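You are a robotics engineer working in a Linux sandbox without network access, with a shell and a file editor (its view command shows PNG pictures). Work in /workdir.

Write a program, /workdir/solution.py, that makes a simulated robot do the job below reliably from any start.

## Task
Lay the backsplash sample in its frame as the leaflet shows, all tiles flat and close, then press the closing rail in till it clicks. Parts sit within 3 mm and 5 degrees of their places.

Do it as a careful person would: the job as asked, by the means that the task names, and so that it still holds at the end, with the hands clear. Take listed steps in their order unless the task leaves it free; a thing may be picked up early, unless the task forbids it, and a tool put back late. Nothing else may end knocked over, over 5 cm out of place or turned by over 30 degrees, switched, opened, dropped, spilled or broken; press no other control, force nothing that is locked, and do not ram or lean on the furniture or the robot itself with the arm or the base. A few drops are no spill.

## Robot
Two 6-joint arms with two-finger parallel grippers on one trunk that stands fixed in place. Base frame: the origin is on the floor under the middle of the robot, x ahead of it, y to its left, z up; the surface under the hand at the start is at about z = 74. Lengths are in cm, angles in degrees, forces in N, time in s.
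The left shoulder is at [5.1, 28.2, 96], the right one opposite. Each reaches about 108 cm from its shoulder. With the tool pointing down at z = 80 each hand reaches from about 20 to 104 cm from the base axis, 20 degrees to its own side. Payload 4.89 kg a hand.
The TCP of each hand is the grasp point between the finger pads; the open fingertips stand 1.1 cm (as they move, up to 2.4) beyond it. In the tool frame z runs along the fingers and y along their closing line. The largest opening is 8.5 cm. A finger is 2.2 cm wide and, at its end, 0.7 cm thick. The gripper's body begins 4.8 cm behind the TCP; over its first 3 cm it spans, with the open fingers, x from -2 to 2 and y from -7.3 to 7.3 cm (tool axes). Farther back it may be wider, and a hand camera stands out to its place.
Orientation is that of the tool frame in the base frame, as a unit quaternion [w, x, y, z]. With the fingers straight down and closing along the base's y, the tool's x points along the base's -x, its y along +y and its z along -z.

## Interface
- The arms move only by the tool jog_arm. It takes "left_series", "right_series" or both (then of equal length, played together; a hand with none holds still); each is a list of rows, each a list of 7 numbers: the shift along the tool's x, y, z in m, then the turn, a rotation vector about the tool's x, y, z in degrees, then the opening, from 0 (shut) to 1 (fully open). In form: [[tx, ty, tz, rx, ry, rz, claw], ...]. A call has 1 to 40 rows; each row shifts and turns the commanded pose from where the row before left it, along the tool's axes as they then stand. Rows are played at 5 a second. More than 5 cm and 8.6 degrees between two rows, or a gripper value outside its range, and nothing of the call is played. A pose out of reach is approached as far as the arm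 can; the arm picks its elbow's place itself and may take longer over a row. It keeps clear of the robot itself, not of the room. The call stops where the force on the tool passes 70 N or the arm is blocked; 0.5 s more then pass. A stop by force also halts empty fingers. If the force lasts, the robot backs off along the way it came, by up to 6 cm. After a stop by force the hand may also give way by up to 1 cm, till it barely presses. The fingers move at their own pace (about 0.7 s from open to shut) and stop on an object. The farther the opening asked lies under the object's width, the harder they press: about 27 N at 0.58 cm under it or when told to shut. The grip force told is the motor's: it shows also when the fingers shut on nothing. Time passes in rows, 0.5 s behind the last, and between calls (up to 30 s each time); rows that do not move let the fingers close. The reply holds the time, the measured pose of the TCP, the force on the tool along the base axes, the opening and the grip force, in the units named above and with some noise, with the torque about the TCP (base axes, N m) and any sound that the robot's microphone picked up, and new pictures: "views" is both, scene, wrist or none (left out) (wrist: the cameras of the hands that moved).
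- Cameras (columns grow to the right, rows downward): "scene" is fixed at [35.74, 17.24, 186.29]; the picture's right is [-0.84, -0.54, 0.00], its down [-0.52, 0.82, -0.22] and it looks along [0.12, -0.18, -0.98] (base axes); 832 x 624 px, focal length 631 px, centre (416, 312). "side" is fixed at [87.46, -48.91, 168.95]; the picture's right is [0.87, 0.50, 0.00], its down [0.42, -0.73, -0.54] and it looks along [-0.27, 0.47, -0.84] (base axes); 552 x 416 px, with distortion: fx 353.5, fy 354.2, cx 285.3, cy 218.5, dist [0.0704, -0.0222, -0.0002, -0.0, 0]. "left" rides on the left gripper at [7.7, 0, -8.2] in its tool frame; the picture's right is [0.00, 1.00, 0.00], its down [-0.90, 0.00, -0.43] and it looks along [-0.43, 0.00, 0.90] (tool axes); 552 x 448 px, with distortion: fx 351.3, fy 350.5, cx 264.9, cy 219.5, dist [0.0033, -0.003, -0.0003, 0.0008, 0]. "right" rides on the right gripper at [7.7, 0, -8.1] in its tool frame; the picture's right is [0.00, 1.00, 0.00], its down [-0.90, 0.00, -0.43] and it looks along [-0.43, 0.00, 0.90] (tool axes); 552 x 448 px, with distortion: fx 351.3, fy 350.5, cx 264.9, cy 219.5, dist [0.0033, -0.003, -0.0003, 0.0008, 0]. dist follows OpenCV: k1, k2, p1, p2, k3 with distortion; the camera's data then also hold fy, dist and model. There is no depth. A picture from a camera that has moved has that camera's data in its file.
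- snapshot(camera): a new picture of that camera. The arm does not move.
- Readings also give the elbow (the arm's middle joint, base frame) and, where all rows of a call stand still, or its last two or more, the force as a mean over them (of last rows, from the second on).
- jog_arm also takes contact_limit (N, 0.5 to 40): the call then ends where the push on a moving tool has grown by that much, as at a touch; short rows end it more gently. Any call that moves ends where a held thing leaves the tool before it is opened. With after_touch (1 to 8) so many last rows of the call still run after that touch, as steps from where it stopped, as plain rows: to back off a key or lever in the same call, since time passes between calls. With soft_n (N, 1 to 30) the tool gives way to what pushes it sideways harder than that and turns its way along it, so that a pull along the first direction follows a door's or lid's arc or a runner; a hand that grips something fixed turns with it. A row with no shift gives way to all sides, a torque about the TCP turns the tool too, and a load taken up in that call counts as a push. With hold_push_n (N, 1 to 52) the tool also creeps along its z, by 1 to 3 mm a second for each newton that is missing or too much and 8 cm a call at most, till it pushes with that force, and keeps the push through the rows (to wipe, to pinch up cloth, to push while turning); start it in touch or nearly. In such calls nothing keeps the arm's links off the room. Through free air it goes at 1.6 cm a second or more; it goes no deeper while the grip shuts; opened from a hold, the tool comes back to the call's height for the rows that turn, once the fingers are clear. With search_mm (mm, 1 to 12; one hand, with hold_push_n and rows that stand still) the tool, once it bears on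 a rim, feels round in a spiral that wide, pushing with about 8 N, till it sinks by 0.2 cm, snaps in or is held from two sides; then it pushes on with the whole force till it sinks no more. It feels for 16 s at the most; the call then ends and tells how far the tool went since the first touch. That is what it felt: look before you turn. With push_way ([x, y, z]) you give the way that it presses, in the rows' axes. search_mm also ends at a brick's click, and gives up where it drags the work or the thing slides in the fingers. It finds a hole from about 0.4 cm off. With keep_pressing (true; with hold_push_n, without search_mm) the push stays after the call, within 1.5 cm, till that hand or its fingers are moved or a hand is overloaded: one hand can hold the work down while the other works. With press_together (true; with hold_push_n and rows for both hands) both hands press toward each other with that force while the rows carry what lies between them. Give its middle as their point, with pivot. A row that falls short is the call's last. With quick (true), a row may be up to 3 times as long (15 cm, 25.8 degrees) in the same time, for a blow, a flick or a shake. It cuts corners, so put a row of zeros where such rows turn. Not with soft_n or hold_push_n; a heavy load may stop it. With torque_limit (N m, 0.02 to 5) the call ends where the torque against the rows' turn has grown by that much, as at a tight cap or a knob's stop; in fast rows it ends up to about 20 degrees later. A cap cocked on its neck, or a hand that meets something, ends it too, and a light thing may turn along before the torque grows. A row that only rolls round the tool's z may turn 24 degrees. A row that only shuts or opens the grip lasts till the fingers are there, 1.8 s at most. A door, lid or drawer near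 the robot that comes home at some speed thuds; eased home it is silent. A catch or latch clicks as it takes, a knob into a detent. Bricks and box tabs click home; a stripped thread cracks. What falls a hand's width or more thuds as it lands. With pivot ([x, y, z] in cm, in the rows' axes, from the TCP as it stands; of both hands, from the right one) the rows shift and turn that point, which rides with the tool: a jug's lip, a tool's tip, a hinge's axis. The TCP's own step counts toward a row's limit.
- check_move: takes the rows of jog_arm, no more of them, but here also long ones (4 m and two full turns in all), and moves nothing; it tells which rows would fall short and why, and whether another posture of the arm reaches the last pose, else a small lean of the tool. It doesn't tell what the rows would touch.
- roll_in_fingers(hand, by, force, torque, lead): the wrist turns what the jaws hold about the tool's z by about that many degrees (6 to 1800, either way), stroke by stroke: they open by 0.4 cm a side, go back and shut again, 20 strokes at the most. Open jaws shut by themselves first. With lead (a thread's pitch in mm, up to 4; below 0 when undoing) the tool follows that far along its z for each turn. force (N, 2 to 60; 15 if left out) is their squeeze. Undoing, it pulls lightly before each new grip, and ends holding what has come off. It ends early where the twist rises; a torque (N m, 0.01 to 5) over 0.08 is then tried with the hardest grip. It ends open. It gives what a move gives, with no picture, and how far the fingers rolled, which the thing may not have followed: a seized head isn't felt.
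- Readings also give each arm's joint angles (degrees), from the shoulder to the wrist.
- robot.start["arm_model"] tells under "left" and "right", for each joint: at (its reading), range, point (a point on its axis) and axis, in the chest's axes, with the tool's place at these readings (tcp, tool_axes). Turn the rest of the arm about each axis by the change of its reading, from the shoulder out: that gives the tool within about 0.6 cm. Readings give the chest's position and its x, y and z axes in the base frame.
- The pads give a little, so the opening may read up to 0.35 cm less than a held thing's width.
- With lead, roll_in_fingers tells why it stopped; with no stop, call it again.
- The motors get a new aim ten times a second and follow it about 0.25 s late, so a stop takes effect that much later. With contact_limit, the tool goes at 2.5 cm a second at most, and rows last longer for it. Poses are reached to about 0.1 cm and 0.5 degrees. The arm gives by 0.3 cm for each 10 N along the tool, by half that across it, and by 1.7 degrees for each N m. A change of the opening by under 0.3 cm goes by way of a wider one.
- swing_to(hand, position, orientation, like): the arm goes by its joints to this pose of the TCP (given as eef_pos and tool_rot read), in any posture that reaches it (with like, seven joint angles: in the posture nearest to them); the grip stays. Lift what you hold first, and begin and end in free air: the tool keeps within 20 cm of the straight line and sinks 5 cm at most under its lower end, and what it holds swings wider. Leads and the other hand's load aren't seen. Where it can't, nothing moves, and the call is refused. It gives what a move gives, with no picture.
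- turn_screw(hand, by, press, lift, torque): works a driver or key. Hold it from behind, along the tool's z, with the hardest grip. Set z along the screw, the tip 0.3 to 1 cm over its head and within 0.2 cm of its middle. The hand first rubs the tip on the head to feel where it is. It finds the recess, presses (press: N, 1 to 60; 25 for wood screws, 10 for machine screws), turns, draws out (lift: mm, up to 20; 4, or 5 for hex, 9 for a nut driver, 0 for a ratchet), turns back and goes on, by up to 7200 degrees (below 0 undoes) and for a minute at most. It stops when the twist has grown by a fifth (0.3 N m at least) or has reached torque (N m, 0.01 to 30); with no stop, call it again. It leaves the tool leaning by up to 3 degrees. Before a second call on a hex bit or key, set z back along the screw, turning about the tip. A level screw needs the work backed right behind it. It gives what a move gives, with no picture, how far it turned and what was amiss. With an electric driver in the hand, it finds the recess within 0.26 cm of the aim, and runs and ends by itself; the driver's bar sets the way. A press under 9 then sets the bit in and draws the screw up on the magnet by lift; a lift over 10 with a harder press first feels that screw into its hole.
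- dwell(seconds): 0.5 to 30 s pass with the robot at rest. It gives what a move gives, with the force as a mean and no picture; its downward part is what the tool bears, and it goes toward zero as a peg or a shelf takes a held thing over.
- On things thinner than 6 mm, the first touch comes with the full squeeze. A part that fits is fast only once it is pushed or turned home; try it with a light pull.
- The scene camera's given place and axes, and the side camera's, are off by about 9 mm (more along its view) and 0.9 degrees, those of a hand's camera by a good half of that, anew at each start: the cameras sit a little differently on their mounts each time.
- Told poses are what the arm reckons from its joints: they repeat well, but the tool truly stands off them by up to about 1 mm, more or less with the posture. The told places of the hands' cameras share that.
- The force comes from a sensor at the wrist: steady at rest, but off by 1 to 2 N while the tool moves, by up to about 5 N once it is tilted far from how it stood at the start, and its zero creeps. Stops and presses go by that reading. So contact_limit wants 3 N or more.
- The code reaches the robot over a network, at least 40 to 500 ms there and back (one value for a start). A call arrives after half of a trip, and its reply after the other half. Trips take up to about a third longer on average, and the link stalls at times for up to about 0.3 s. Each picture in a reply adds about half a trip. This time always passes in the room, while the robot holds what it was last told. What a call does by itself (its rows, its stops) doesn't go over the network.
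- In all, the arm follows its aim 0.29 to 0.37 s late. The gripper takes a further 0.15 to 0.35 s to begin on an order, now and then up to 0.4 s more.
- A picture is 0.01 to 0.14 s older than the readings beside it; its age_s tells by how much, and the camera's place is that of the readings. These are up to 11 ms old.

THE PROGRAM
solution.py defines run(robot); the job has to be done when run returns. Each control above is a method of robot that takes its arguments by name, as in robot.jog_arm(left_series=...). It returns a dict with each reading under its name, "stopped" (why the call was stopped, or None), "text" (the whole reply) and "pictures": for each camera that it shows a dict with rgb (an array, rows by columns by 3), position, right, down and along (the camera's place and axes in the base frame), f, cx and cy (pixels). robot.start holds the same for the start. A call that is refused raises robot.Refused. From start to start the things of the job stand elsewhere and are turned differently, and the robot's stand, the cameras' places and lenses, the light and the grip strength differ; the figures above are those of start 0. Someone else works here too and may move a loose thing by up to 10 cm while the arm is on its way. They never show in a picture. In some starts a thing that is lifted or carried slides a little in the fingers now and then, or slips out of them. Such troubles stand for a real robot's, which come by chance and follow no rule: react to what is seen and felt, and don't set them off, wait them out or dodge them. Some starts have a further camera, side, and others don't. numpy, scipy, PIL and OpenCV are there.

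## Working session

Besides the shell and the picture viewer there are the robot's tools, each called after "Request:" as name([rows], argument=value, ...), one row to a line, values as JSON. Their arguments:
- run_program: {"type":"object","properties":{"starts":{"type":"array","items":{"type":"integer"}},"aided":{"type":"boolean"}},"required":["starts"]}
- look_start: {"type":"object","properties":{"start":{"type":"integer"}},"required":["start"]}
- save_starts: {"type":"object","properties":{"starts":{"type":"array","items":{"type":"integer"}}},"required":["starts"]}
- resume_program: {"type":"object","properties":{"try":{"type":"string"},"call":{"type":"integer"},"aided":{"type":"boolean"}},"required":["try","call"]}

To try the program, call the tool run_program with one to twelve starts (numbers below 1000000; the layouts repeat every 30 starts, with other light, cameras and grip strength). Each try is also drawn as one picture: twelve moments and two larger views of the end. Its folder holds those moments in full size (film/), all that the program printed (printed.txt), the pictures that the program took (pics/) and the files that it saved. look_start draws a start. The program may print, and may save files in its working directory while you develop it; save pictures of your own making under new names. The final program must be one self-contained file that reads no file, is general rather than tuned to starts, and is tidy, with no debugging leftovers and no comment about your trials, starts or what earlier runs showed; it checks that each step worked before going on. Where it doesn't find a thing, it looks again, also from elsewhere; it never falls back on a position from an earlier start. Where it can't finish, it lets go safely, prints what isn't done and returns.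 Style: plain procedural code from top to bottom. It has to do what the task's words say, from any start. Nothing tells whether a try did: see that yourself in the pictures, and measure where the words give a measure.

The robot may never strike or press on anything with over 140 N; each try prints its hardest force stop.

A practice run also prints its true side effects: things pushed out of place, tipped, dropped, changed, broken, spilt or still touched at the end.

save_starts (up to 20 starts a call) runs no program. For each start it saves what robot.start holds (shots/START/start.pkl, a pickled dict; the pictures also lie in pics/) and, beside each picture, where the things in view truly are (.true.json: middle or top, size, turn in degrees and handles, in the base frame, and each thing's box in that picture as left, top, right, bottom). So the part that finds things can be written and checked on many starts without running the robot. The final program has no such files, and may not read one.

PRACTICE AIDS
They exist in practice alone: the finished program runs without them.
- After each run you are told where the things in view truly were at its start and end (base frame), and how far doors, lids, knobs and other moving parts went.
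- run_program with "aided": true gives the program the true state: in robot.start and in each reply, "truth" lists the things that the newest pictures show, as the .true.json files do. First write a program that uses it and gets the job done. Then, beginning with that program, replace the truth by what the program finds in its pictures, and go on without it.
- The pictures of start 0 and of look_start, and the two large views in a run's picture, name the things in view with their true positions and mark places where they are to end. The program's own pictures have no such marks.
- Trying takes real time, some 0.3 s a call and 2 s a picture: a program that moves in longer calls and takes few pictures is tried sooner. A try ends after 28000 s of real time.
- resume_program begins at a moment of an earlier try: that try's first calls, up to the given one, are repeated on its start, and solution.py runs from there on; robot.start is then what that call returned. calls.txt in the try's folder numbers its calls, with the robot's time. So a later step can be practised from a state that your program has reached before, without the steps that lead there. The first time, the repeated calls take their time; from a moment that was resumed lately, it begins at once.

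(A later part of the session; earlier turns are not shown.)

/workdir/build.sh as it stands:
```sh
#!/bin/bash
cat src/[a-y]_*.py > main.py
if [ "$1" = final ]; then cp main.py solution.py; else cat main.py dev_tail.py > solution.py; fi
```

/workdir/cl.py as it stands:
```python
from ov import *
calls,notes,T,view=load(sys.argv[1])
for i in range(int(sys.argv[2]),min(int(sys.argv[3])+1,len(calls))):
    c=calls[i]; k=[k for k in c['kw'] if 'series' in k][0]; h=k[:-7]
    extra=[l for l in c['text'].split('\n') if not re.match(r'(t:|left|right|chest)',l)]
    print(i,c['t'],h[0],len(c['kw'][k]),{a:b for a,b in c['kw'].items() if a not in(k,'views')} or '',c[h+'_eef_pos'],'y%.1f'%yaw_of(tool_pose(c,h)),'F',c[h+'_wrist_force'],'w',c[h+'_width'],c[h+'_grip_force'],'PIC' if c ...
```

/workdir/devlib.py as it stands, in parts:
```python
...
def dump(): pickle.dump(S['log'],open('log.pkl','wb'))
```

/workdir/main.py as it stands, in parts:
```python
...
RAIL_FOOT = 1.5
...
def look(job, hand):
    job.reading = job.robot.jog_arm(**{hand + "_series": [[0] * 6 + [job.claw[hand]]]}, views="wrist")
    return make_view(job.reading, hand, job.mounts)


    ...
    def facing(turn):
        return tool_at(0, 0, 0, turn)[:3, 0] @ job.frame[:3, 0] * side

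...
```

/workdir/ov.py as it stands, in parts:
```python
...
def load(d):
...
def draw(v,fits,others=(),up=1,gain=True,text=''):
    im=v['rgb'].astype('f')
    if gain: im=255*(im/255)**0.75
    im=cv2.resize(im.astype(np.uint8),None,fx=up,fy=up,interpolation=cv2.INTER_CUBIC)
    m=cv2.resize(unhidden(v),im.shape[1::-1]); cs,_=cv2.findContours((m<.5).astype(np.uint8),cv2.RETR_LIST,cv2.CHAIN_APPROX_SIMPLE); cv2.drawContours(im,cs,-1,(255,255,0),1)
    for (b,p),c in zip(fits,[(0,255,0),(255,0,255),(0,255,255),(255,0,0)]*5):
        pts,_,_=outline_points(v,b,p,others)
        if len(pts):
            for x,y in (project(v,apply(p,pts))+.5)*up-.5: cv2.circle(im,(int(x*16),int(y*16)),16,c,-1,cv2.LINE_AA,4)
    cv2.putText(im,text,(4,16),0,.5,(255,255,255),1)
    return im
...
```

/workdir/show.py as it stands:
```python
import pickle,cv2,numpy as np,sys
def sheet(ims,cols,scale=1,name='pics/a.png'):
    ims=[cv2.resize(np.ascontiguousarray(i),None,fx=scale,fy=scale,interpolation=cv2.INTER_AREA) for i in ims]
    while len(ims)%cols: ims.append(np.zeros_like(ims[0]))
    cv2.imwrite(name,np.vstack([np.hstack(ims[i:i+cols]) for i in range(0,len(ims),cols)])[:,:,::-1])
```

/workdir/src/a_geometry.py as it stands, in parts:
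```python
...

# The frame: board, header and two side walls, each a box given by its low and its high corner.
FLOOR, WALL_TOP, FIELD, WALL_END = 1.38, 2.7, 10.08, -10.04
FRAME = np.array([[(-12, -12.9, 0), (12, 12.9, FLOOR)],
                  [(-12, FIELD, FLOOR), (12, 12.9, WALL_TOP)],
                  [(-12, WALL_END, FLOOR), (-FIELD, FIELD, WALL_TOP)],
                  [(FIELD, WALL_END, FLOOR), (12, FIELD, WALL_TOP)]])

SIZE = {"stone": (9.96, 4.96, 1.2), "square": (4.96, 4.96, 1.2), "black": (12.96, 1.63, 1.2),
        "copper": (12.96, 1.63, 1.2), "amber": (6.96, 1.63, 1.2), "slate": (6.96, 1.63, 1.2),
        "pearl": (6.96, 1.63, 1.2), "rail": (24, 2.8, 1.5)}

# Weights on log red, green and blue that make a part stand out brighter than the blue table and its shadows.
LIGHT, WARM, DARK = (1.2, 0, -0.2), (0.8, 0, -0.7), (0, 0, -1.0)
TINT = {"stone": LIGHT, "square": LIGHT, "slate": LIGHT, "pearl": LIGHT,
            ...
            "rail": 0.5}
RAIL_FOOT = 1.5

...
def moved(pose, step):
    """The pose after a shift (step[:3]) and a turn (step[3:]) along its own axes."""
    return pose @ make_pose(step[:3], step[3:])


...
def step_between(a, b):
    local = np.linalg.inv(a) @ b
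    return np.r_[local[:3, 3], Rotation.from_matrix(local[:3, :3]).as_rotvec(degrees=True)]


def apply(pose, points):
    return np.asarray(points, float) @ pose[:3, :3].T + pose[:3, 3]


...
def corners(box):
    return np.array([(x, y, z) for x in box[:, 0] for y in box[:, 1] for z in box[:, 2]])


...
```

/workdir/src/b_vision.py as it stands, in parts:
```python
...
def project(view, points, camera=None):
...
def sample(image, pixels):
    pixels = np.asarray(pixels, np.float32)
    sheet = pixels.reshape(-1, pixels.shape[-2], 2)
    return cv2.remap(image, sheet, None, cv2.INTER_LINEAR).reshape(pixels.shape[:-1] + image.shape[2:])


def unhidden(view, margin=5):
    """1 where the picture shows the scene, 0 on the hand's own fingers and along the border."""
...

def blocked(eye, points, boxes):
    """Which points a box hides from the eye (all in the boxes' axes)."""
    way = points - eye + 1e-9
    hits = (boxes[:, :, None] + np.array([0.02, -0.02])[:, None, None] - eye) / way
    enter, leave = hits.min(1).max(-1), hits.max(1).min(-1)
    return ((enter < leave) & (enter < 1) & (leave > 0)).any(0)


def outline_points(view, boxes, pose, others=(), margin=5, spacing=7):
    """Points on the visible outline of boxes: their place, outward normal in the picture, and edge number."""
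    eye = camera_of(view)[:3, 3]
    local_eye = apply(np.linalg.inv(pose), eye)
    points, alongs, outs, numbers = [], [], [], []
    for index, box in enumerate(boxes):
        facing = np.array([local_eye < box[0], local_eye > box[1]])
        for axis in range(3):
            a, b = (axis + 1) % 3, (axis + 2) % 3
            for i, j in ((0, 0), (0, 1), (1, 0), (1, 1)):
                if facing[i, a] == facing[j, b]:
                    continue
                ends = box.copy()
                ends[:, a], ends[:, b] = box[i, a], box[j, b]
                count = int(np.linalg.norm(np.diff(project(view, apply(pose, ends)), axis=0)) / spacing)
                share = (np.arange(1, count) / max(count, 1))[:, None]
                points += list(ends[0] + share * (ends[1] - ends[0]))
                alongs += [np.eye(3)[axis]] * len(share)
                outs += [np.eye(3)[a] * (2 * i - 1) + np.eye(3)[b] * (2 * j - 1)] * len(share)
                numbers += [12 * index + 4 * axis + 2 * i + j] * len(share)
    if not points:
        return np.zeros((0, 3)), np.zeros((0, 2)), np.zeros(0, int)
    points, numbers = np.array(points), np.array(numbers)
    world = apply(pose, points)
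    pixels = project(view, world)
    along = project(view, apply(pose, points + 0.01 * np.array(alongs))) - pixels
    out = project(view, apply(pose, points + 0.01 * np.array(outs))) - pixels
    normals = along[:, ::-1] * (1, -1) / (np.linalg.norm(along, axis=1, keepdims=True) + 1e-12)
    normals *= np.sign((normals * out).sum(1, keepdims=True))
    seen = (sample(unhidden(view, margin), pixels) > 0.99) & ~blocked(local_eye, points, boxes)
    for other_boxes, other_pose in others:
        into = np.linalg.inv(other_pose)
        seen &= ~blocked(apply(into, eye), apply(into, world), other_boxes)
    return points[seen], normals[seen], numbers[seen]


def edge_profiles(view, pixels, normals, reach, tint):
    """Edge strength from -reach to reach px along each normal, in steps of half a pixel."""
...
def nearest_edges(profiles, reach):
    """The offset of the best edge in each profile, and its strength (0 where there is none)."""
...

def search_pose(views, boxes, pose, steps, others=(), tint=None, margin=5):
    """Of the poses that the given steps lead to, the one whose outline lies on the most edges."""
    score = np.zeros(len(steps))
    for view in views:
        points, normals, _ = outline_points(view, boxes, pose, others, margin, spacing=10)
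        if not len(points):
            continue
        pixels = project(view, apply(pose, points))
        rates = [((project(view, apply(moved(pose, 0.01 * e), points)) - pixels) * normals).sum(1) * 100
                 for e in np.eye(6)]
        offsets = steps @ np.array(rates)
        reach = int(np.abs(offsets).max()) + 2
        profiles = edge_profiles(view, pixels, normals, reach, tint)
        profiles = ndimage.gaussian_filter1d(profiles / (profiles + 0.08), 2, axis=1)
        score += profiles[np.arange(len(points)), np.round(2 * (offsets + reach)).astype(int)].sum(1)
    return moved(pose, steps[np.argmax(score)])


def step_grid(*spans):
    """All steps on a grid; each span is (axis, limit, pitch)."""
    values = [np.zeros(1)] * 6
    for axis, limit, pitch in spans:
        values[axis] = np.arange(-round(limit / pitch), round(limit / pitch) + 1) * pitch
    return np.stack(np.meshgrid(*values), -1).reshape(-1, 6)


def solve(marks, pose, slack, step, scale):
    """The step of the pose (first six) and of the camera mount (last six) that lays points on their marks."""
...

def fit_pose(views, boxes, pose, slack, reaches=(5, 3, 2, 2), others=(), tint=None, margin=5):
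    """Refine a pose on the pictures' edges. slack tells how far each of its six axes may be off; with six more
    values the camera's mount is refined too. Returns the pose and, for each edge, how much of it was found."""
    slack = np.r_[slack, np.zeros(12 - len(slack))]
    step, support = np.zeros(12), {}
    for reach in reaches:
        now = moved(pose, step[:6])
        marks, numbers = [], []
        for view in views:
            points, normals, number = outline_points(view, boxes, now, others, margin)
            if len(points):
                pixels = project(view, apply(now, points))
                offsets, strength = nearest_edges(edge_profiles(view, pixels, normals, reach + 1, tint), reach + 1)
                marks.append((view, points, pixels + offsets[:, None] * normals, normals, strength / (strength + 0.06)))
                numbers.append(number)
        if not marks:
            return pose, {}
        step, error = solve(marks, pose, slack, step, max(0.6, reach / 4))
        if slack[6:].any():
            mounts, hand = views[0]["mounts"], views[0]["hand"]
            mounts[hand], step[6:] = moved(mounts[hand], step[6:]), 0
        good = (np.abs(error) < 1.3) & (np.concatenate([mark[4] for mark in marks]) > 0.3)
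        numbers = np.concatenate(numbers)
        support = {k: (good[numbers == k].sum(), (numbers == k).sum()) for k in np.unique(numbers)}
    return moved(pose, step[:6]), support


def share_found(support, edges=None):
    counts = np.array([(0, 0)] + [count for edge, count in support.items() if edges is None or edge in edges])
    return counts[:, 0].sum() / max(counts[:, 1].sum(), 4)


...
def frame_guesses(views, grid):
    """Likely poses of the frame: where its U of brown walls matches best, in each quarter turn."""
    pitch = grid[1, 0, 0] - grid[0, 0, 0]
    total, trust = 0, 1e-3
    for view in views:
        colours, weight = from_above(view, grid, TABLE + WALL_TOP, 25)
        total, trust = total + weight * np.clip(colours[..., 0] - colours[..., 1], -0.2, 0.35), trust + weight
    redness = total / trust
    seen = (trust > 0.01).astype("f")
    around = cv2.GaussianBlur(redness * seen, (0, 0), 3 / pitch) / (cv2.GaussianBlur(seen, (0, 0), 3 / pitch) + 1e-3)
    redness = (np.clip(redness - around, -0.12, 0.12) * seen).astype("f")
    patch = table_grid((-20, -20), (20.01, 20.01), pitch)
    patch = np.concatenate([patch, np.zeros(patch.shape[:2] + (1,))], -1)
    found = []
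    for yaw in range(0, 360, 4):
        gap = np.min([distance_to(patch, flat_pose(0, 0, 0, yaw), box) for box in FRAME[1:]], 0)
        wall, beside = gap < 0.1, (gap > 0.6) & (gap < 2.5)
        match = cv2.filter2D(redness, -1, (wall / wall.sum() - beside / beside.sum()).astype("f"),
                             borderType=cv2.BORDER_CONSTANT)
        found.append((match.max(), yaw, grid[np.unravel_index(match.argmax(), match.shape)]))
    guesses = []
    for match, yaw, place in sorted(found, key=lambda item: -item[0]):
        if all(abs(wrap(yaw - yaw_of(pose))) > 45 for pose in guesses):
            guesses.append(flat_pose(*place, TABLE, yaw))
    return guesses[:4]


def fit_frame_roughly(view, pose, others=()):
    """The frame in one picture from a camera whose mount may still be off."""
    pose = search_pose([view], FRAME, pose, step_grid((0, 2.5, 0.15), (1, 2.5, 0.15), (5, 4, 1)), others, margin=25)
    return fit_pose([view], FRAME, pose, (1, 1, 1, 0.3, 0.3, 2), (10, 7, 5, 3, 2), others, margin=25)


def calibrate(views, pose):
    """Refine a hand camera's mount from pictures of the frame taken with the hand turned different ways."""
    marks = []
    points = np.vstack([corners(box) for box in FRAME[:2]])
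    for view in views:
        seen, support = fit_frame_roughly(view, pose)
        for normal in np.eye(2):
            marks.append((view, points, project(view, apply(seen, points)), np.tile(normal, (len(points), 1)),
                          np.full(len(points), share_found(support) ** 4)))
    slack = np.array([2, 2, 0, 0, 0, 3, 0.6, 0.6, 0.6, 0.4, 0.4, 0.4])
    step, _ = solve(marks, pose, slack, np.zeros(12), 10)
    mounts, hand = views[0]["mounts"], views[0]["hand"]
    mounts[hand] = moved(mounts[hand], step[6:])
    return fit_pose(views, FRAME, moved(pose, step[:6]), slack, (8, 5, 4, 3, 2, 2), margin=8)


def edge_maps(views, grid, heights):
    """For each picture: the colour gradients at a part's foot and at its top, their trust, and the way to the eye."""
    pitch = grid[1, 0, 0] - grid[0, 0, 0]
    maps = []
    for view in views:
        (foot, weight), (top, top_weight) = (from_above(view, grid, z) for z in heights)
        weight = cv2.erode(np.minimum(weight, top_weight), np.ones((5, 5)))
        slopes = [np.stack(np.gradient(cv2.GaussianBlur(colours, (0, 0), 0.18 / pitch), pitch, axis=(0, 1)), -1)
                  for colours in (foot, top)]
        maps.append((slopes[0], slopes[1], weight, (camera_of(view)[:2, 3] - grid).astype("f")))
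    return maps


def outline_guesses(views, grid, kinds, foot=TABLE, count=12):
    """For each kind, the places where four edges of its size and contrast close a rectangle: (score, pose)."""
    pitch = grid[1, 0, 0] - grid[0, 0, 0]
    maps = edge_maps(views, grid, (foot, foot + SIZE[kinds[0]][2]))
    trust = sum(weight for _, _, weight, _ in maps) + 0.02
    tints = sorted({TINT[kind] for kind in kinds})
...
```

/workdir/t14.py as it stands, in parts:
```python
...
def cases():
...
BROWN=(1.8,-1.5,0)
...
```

View /workdir/pics/a.png

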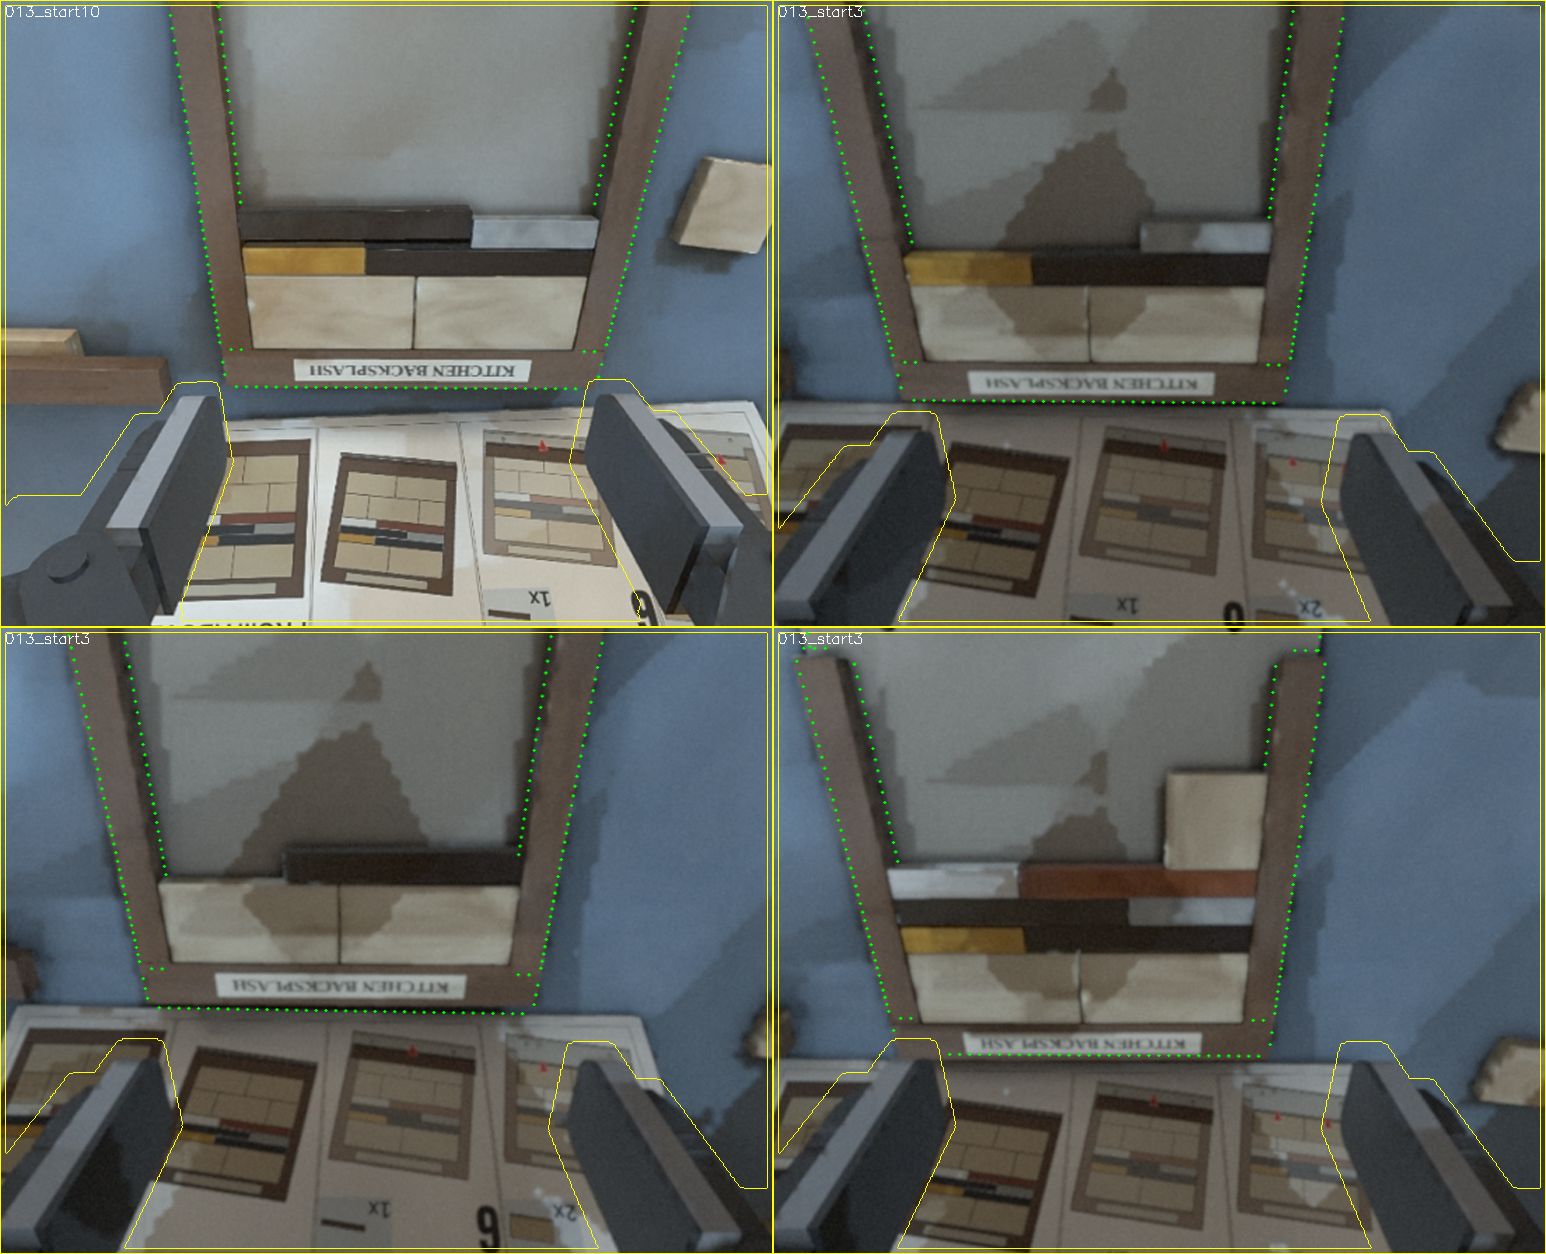

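```bash
cd /workdir
python3 cl.py 013_start3 338 351 | cut -c1-200; tail -6 runs/013_start3/notes.txt | cut -c1-250; python3 - <<'E'
from ov import *
calls,notes,T,view=load('013_start3'); ims=[]
for i,c in enumerate(calls):
    if i>=338 and c['pictures']:
        ns=[n for n in notes if n['call']==i]
        ims.append(draw(view(i,notes[-1]['mounts']),sum([n.get('fits',[]) for n in ns],[]),up=1.0,text=str(i)))
        print(i,[(t['name'],t['centre'],t['yaw'],t['tilt']) for t in c['truth'] if 'rail' in t['name'] or 'frame' in t['name']])
sheet(ims,3,1)
E
```

```text
338 692.8 l 15  [42.01, 46.09, 109.8] y-0.2 F [0.4, -0.2, 0.3] w 8.51 0.0   
339 696.8 r 12  [78.38, -29.87, 97.5] y-92.4 F [-0.2, 0.0, -1.0] w 4.79 0.1   
340 698.5 r 1  [78.39, -29.87, 97.4] y-92.4 F [0.8, 0.1, -0.3] w 4.79 0.1 PIC  
341 701.2 r 9  [78.25, -34.39, 80.39] y-94.0 F [0.0, 0.2, 0.0] w 4.79 0.1   
342 703.3 r 7 {'contact_limit': 5.0} [78.23, -34.39, 78.34] y-94.1 F [-0.2, 0.6, 0.5] w 4.79 0.1   
343 705.4 r 4  [78.23, -34.39, 78.35] y-94.1 F [0.0, 0.5, 0.3] w 2.81 19.9   
344 706.9 r 4  [78.25, -34.5, 81.85] y-94.1 F [0.6, 0.4, -1.4] w 2.81 19.9   
345 707.8 r 1  [78.26, -34.49, 82.85] y-94.1 F [-0.7, 0.4, -1.3] w 2.81 20.1   
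346 713.3 r 24  [56.08, -4.34, 82.76] y91.1 F [0.1, 0.1, -1.0] w 2.81 19.9   
347 714.3 r 1  [56.09, -4.35, 82.77] y91.0 F [0.4, 0.2, -1.0] w 2.81 19.7 PIC  
348 715.9 r 4  [56.1, -4.32, 80.3] y91.0 F [-0.2, 0.3, 0.0] w 2.81 19.8   
349 720.0 r 18 {'contact_limit': 5.0} [56.04, -4.34, 79.06] y91.0 F [0.3, 0.0, 0.4] w 2.81 19.2  stopped in row 17 (right hand): the force on the tool changed by as much as was asked; the commanded po
350 720.9 r 1  [56.04, -4.35, 79.06] y91.0 F [0.3, 0.1, 0.6] w 2.81 20.0 PIC  
#338 t689 check stone [-0.09  0.08 -0.66] true[-0.11  0.12  0.02] y0.3 tilt0 sup 0.90 0:13/17 3:16/17 6:8/8 7:8/8
#341 t698 refit rail [ 0.28 -0.08 -1.23] [ 0.28  0.12 -0.22  0.2 ] sup 0.50 1:17/36 3:18/36 5:4/4 6:0/2
#344 t705 gripped rail 2.81 19.9 [ 0.32 -0.14  0.19  0.26  0.4  -0.1 ]
#348 t714 held rail [-0.01 -0.08  0.08  0.04 -1.   -0.16] true[-0.21 -0.07 -0.27] y0.0 tilt1 sup 0.91 1:32/40 3:48/48
#348 t714 frame [-0.3 -0.5 -0.5] sup 0.50 30:2/2
#350 t720 rail landed [-0.17 -0.32  0.83 -0.33  0.24  0.26] stopped in row 17 (right hand): the force on the tool changed by as much as was asked; the commanded pose now lies on the row's line, as far along as the tool got
340 [('sample frame', [67.9, -4.0, 75.3], -89.0, 0), ('closing rail', [78.3, -34.8, 75.9], -94.0, 0), ('rail holder', [78.3, -34.8, 74.8], -94.0, 0)]
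347 [('sample frame', [67.9, -4.0, 75.3], -89.0, 0), ('closing rail', [56.0, -3.8, 80.4], 91.0, 1)]
350 [('sample frame', [67.9, -4.0, 75.3], -89.0, 0), ('closing rail', [56.0, -3.8, 76.7], 91.0, 0)]
```

View /workdir/pics/a.png

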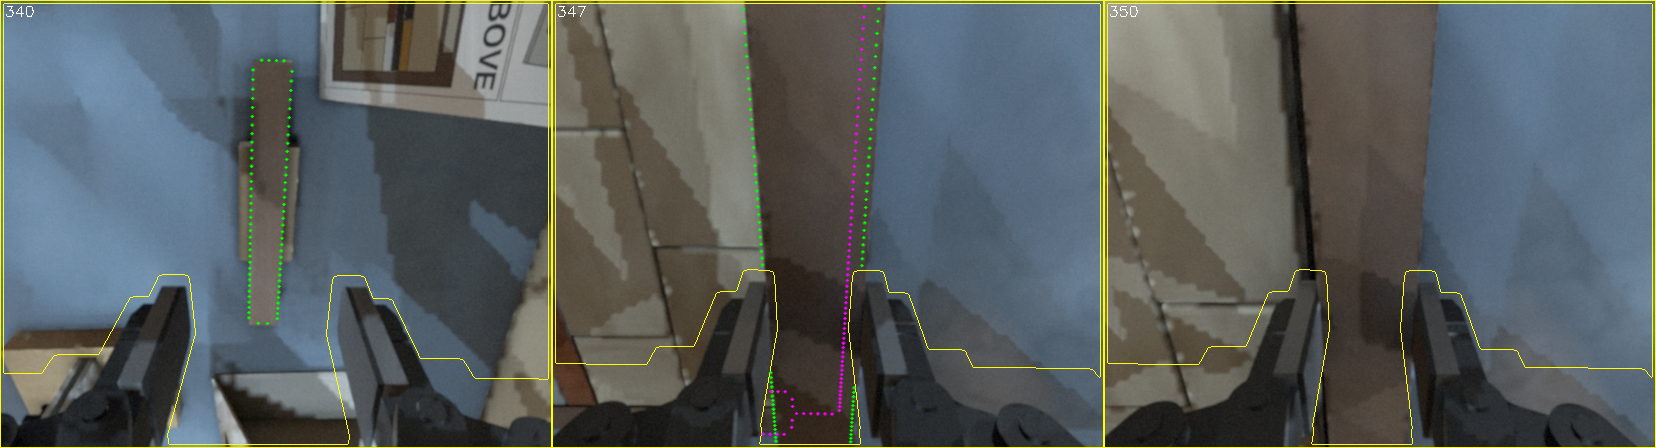

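```bash
cd /workdir && cp -r src src_v1
python3 - <<'E'
s=open('src/a_geometry.py').read()
s=s.replace('''# The frame: board, header and two side walls, each a box given by its low and its high corner.
FLOOR, WALL_TOP, FIELD, WALL_END = 1.38, 2.7, 10.08, -10.04''','''# The frame: board, header, two side walls and label, each a box given by its low and its high corner.
FLOOR, WALL_TOP, FIELD = 1.38, 2.7, 10.03''')
s=s.replace('''                  [(-12, WALL_END, FLOOR), (-FIELD, FIELD, WALL_TOP)],
                  [(FIELD, WALL_END, FLOOR), (12, FIELD, WALL_TOP)]])

SIZE = {"stone": (9.96, 4.96, 1.2), "square": (4.96, 4.96, 1.2), "black": (12.96, 1.63, 1.2),
        "copper": (12.96, 1.63, 1.2), "amber": (6.96, 1.63, 1.2), "slate": (6.96, 1.63, 1.2),
        "pearl": (6.96, 1.63, 1.2), "rail": (24, 2.8, 1.5)}
''','''                  [(-12, -FIELD, FLOOR), (-FIELD, FIELD, WALL_TOP)],
                  [(FIELD, -FIELD, FLOOR), (12, FIELD, WALL_TOP)],
                  [(-7.56, 10.68, FLOOR), (7.56, 12.36, WALL_TOP)]])

SIZE = {"stone": (9.98, 4.98, 1.2), "square": (4.98, 4.98, 1.2), "black": (12.98, 1.63, 1.2),
        "copper": (12.98, 1.63, 1.2), "amber": (6.98, 1.63, 1.2), "slate": (6.98, 1.63, 1.2),
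        "pearl": (6.98, 1.63, 1.2), "rail": (24, 2.8, 1.5)}
''')
s=s.replace("LIGHT, WARM, DARK = (1.2, 0, -0.2), (0.8, 0, -0.7), (0, 0, -1.0)","LIGHT, WARM, DARK, BROWN = (1.2, 0, -0.2), (0.8, 0, -0.7), (0, 0, -1.0), (1.8, -1.5, 0)")
s=s.replace("RAIL_FOOT = 1.5","RAIL_FOOT = 1.6")
open('src/a_geometry.py','w').write(s)

s=open('src/b_vision.py').read()
s=s.replace('''def blocked(eye, points, boxes):''','''def make_shape(boxes, tint=None, tops=False, margin=5):
    """What to look for: the boxes' outline, or the rims of their tops; brighter in tint than their surroundings,
    or with any contrast; and no nearer to the fingers than margin px."""
    return SimpleNamespace(boxes=boxes, tint=tint, tops=tops, margin=margin)


FRAME_OUTLINE = make_shape(FRAME[:4], BROWN, margin=25)
FRAME_RIMS = make_shape(FRAME, tops=True, margin=8)


def blocked(eye, points, boxes):''')
s=s.replace('''def outline_points(view, boxes, pose, others=(), margin=5, spacing=7):
    """Points on the visible outline of boxes: their place, outward normal in the picture, and edge number."""''','''def outline_points(view, shape, pose, others=(), spacing=7):
    """Points on a shape's visible edges: their place, outward normal in the picture, and edge number."""''')
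s=s.replace("for index, box in enumerate(boxes):\n        facing","for index, box in enumerate(shape.boxes):\n        facing")
s=s.replace('''                if facing[i, a] == facing[j, b]:
                    continue
''','''                on_top = (a, i) == (2, 1) or (b, j) == (2, 1)
                if not (on_top if shape.tops else facing[i, a] != facing[j, b]):
                    continue
''')
s=s.replace('''                outs += [np.eye(3)[a] * (2 * i - 1) + np.eye(3)[b] * (2 * j - 1)] * len(share)''','''                out = np.eye(3)[a] * (2 * i - 1) + np.eye(3)[b] * (2 * j - 1)
                outs += [out * (1, 1, not shape.tops)] * len(share)''')
s=s.replace("seen = (sample(unhidden(view, margin), pixels) > 0.99) & ~blocked(local_eye, points, boxes)","seen = (sample(unhidden(view, shape.margin), pixels) > 0.99) & ~blocked(local_eye, points, shape.boxes)")
s=s.replace("def search_pose(views, boxes, pose, steps, others=(), tint=None, margin=5):","def search_pose(views, shape, pose, steps, others=()):")
s=s.replace("outline_points(view, boxes, pose, others, margin, spacing=10)","outline_points(view, shape, pose, others, spacing=10)")
s=s.replace("profiles = edge_profiles(view, pixels, normals, reach, tint)","profiles = edge_profiles(view, pixels, normals, reach, shape.tint)")
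s=s.replace("def fit_pose(views, boxes, pose, slack, reaches=(5, 3, 2, 2), others=(), tint=None, margin=5):","def fit_pose(views, shape, pose, slack, reaches=(5, 3, 2, 2), others=()):")
s=s.replace("outline_points(view, boxes, now, others, margin)","outline_points(view, shape, now, others)")
s=s.replace('''                offsets, strength = nearest_edges(edge_profiles(view, pixels, normals, reach + 1, tint), reach + 1)
''','''                profiles = edge_profiles(view, pixels, normals, reach + 1, shape.tint)
                offsets, strength = nearest_edges(profiles, reach + 1)
''')
s=s.replace("for box in FRAME[1:]], 0)","for box in FRAME[1:4]], 0)")
a=s.index("def fit_frame_roughly"); b=s.index("def edge_maps")
s=s[:a]+'''def fit_frame_roughly(view, pose, others=()):
    """The frame in one picture from a camera whose mount may still be off."""
    steps = step_grid((0, 2.4, 0.15), (1, 2.4, 0.15), (2, 1.0, 0.5), (5, 4, 1))
    pose = search_pose([view], FRAME_OUTLINE, pose, steps, others)
    return fit_pose([view], FRAME_OUTLINE, pose, (1, 1, 1, 0.5, 0.5, 2), (8, 6, 4, 3), others)


def label_contrast(view, pose):
    """How much whiter the header is in its middle than at its ends, as a list that is empty where it is hidden."""
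    blues = []
    for spots in (np.linspace(-5, 5, 15), np.outer((-1, 1), (9.8, 10.3, 10.8, 11.3)).ravel()):
        pixels = project(view, apply(pose, [(u, 11.5, WALL_TOP) for u in spots]))
        blues.append(sample(view["log"], pixels)[sample(unhidden(view, 15), pixels) > 0.99, 2])
    return [np.percentile(blues[0], 70) - np.median(blues[1])] if min(map(len, blues)) > 2 else []


def frame_evidence(views, pose):
    """How many of the frame's edges the pictures show, weighted by how plainly the label is at the header."""
    edges, contrasts = 0, []
    for view in views:
        seen, support = fit_frame_roughly(view, pose)
        edges += sum(good for good, _ in support.values())
        contrasts += label_contrast(view, seen)
    return edges * (1 + np.clip(np.median(contrasts or [0]), 0, 0.7))


def calibrate(views, far_views, pose):
    """Refine a hand camera's mount from pictures of the frame taken with the hand turned different ways."""
    marks = []
    points = np.vstack([corners(box) for box in FRAME[:2]])
    for view in views:
        seen, support = fit_frame_roughly(view, pose)
        for normal in np.eye(2):
            marks.append((view, points, project(view, apply(seen, points)), np.tile(normal, (len(points), 1)),
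                          np.full(len(points), share_found(support) ** 4)))
    slack = np.array([2, 2, 0, 0, 0, 3, 0.6, 0.6, 0.6, 0.4, 0.4, 0.4])
    step, _ = solve(marks, pose, slack, np.zeros(12), 10)
    mounts, hand = views[0]["mounts"], views[0]["hand"]
    mounts[hand] = moved(mounts[hand], step[6:])
    pose, _ = fit_pose(views, FRAME_OUTLINE, moved(pose, step[:6]), slack, (8, 5, 4, 3))
    return fit_pose(views + far_views, FRAME_RIMS, pose, slack / 2, (4, 3, 2, 2))


'''+s[b:]
open('src/b_vision.py','w').write(s)
s=open('ov.py').read()
s=s.replace("pts,_,_=outline_points(v,b,p,others)","pts,_,_=outline_points(v,b if hasattr(b,'boxes') else make_shape(b),p,others)")
open('ov.py','w').write(s)
E
./build.sh && cat > t17.py <<'E'
from t14 import *
out={}
for d,h,m,V,far,F in cases():
    told=m[h].copy()
    pose,s=calibrate(V,far,moved(F,(.5,-.4,0,0,0,1.5)))
    per=np.array([step_between(pose,fit_pose([v],FRAME_RIMS,pose,(.2,.2,0,0,0,.5),(3,2))[0])[[0,1,5]] for v in V])
    print(d.ljust(11),h[0],'%.2f'%share_found(s),step_between(F,pose)[[0,1,5]],step_between(told,m[h]),np.abs(per).max(0))
    out.setdefault(d,{})[h]=m[h]; out[d]['frame']=pose
pickle.dump(out,open('cal.pkl','wb'))
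E
time python3 t17.py
```

```text
013_start10 l 0.91 [ 0.01 -0.04 -0.31] [ 0.07  0.18  0.   -0.04  0.16  0.26] [0.09 0.02 0.04]
013_start10 r 0.92 [-0.01 -0.15 -0.41] [-0.64  0.12  0.14 -0.51 -0.37  0.35] [0.08 0.02 0.09]
013_start20 l 0.90 [ 0.07 -0.   -0.43] [ 0.22  0.11  0.5   0.36 -0.4  -0.05] [0.08 0.01 0.06]
013_start20 r 0.95 [ 0.07 -0.02 -0.36] [ 0.16 -0.33  0.09 -0.19  0.27 -0.48] [0.02 0.03 0.05]
013_start26 l 0.90 [ 0.12 -0.   -0.08] [ 0.25  0.67  0.23  0.32 -0.11  0.19] [0.06 0.04 0.1 ]
013_start26 r 0.89 [ 0.06 -0.04  0.03] [ 0.19  0.19  0.01 -0.31  0.37 -0.  ] [0.07 0.04 0.16]
013_start3  l 0.91 [ 0.02 -0.04 -0.4 ] [-0.13  0.13 -0.41 -0.09 -0.57  0.76] [0.06 0.02 0.06]
013_start3  r 0.87 [ 0.11  0.04 -0.28] [ 0.16 -0.39  1.27 -0.22 -0.49 -0.2 ] [0.06 0.02 0.13]
014_start12 l 0.87 [-0.01  0.04 -0.54] [-0.76  0.57  0.39 -0.04 -0.63  0.49] [0.1  0.02 0.09]
014_start12 r 0.95 [ 0.07 -0.04 -0.55] [-0.51  0.15 -0.01 -0.1  -0.68  0.2 ] [0.03 0.01 0.14]
014_start13 l 0.92 [ 0.05 -0.08 -0.46] [-0.27 -0.14  0.16  0.38 -0.07  0.02] [0.02 0.05 0.05]
014_start13 r 0.90 [ 0.   -0.11 -0.39] [ 0.44  0.37 -0.22 -0.16  0.12 -0.19] [0.08 0.02 0.04]
014_start17 l 0.91 [-0.08  0.08  0.34] [ 0.34  0.59 -0.88  0.05 -0.08 -0.48] [0.1  0.02 0.06]
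014_start17 r 0.92 [-0.01  0.06  0.21] [ 0.33  0.73  0.53  0.37  0.32 -0.78] [0.05 0.01 0.04]
014_start19 l 0.94 [-0.02  0.07 -0.3 ] [-0.54  0.2   0.41 -0.13  0.02 -0.2 ] [0.03 0.01 0.07]
014_start19 r 0.91 [ 0.1   0.06 -0.51] [-0.18  0.01  1.19 -0.53 -0.07  0.01] [0.09 0.02 0.07]
014_start2  l 0.91 [ 0.02 -0.   -0.49] [-0.13 -0.1  -0.92  0.06  0.19 -0.43] [0.09 0.02 0.12]
014_start2  r 0.89 [-0.02 -0.04 -0.36] [-0.08  0.26 -0.58 -0.22  0.09 -0.23] [0.03 0.01 0.12]
014_start26 l 0.87 [ 0.13 -0.01 -0.06] [ 0.27  0.72  0.25  0.43 -0.14  0.11] [0.1  0.04 0.12]
014_start26 r 0.89 [ 0.08 -0.04  0.08] [ 0.2   0.16 -0.03 -0.31  0.34  0.03] [0.06 0.01 0.06]
014_start27 l 0.94 [-0.02  0.06 -0.4 ] [-0.34 -0.17 -0.93  0.28  0.6  -0.01] [0.03 0.04 0.04]
014_start27 r 0.87 [-0.11  0.03 -0.42] [ 0.44 -0.21 -0.51  0.09  0.15 -1.01] [0.05 0.03 0.05]
014_start37 l 0.94 [ 0.15 -0.05  0.19] [-0.02  0.5  -1.31  0.12 -0.59 -0.29] [0.02 0.02 0.08]
014_start37 r 0.92 [0.09 0.01 0.13] [-0.07 -0.14 -0.13 -0.03  0.27 -0.42] [0.08 0.03 0.09]
014_start41 l 0.93 [-0.01 -0.01  0.25] [-0.33  0.17  0.52  0.22 -0.31  0.17] [0.05 0.03 0.04]
014_start41 r 0.94 [ 0.01 -0.04  0.25] [ 0.04 -0.05  0.55 -0.67  0.24 -0.21] [0.02 0.01 0.03]
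014_start5  l 0.94 [0.04 0.01 0.11] [ 0.12 -0.13 -0.41  0.14 -0.06 -0.62] [0.02 0.02 0.06]
014_start5  r 0.95 [0.1  0.11 0.05] [-0.13  0.08 -0.88  0.36 -0.07  0.72] [0.03 0.01 0.02]
014_start54 l 0.95 [0.06 0.01 0.45] [-0.    0.32 -0.41 -0.2  -0.34 -0.05] [0.02 0.01 0.07]
014_start54 r 0.94 [-0.1  -0.06  0.45] [ 0.38  0.03 -0.26 -0.16  0.35 -0.15] [0.02 0.03 0.05]
014_start8  l 0.91 [ 0.01 -0.01 -0.39] [ 0.35 -0.34  0.94  0.29  0.13 -0.61] [0.02 0.01 0.19]
014_start8  r 0.93 [-0.05 -0.07 -0.45] [ 0.03 -0.09  0.21 -0.56  0.23  0.19] [0.03 0.02 0.06]
012_start6  l 0.89 [ 0.03  0.05 -0.46] [ 0.15  0.22 -0.14  0.44 -0.19  0.22] [0.1  0.01 0.06]
012_start6  r 0.86 [ 0.03 -0.   -0.38] [ 0.11 -0.14  0.07 -0.14  0.1   0.17] [0.07 0.04 0.04]
012_start20 l 0.90 [ 0.05  0.   -0.35] [ 0.27  0.16  0.5   0.46 -0.42 -0.13] [0.08 0.01 0.04]
012_start20 r 0.95 [ 0.06 -0.03 -0.43] [ 0.21 -0.3   0.09 -0.11  0.2  -0.44] [0.03 0.01 0.05]
real	0m34.987s
user	0m44.219s
sys	0m6.056s
```

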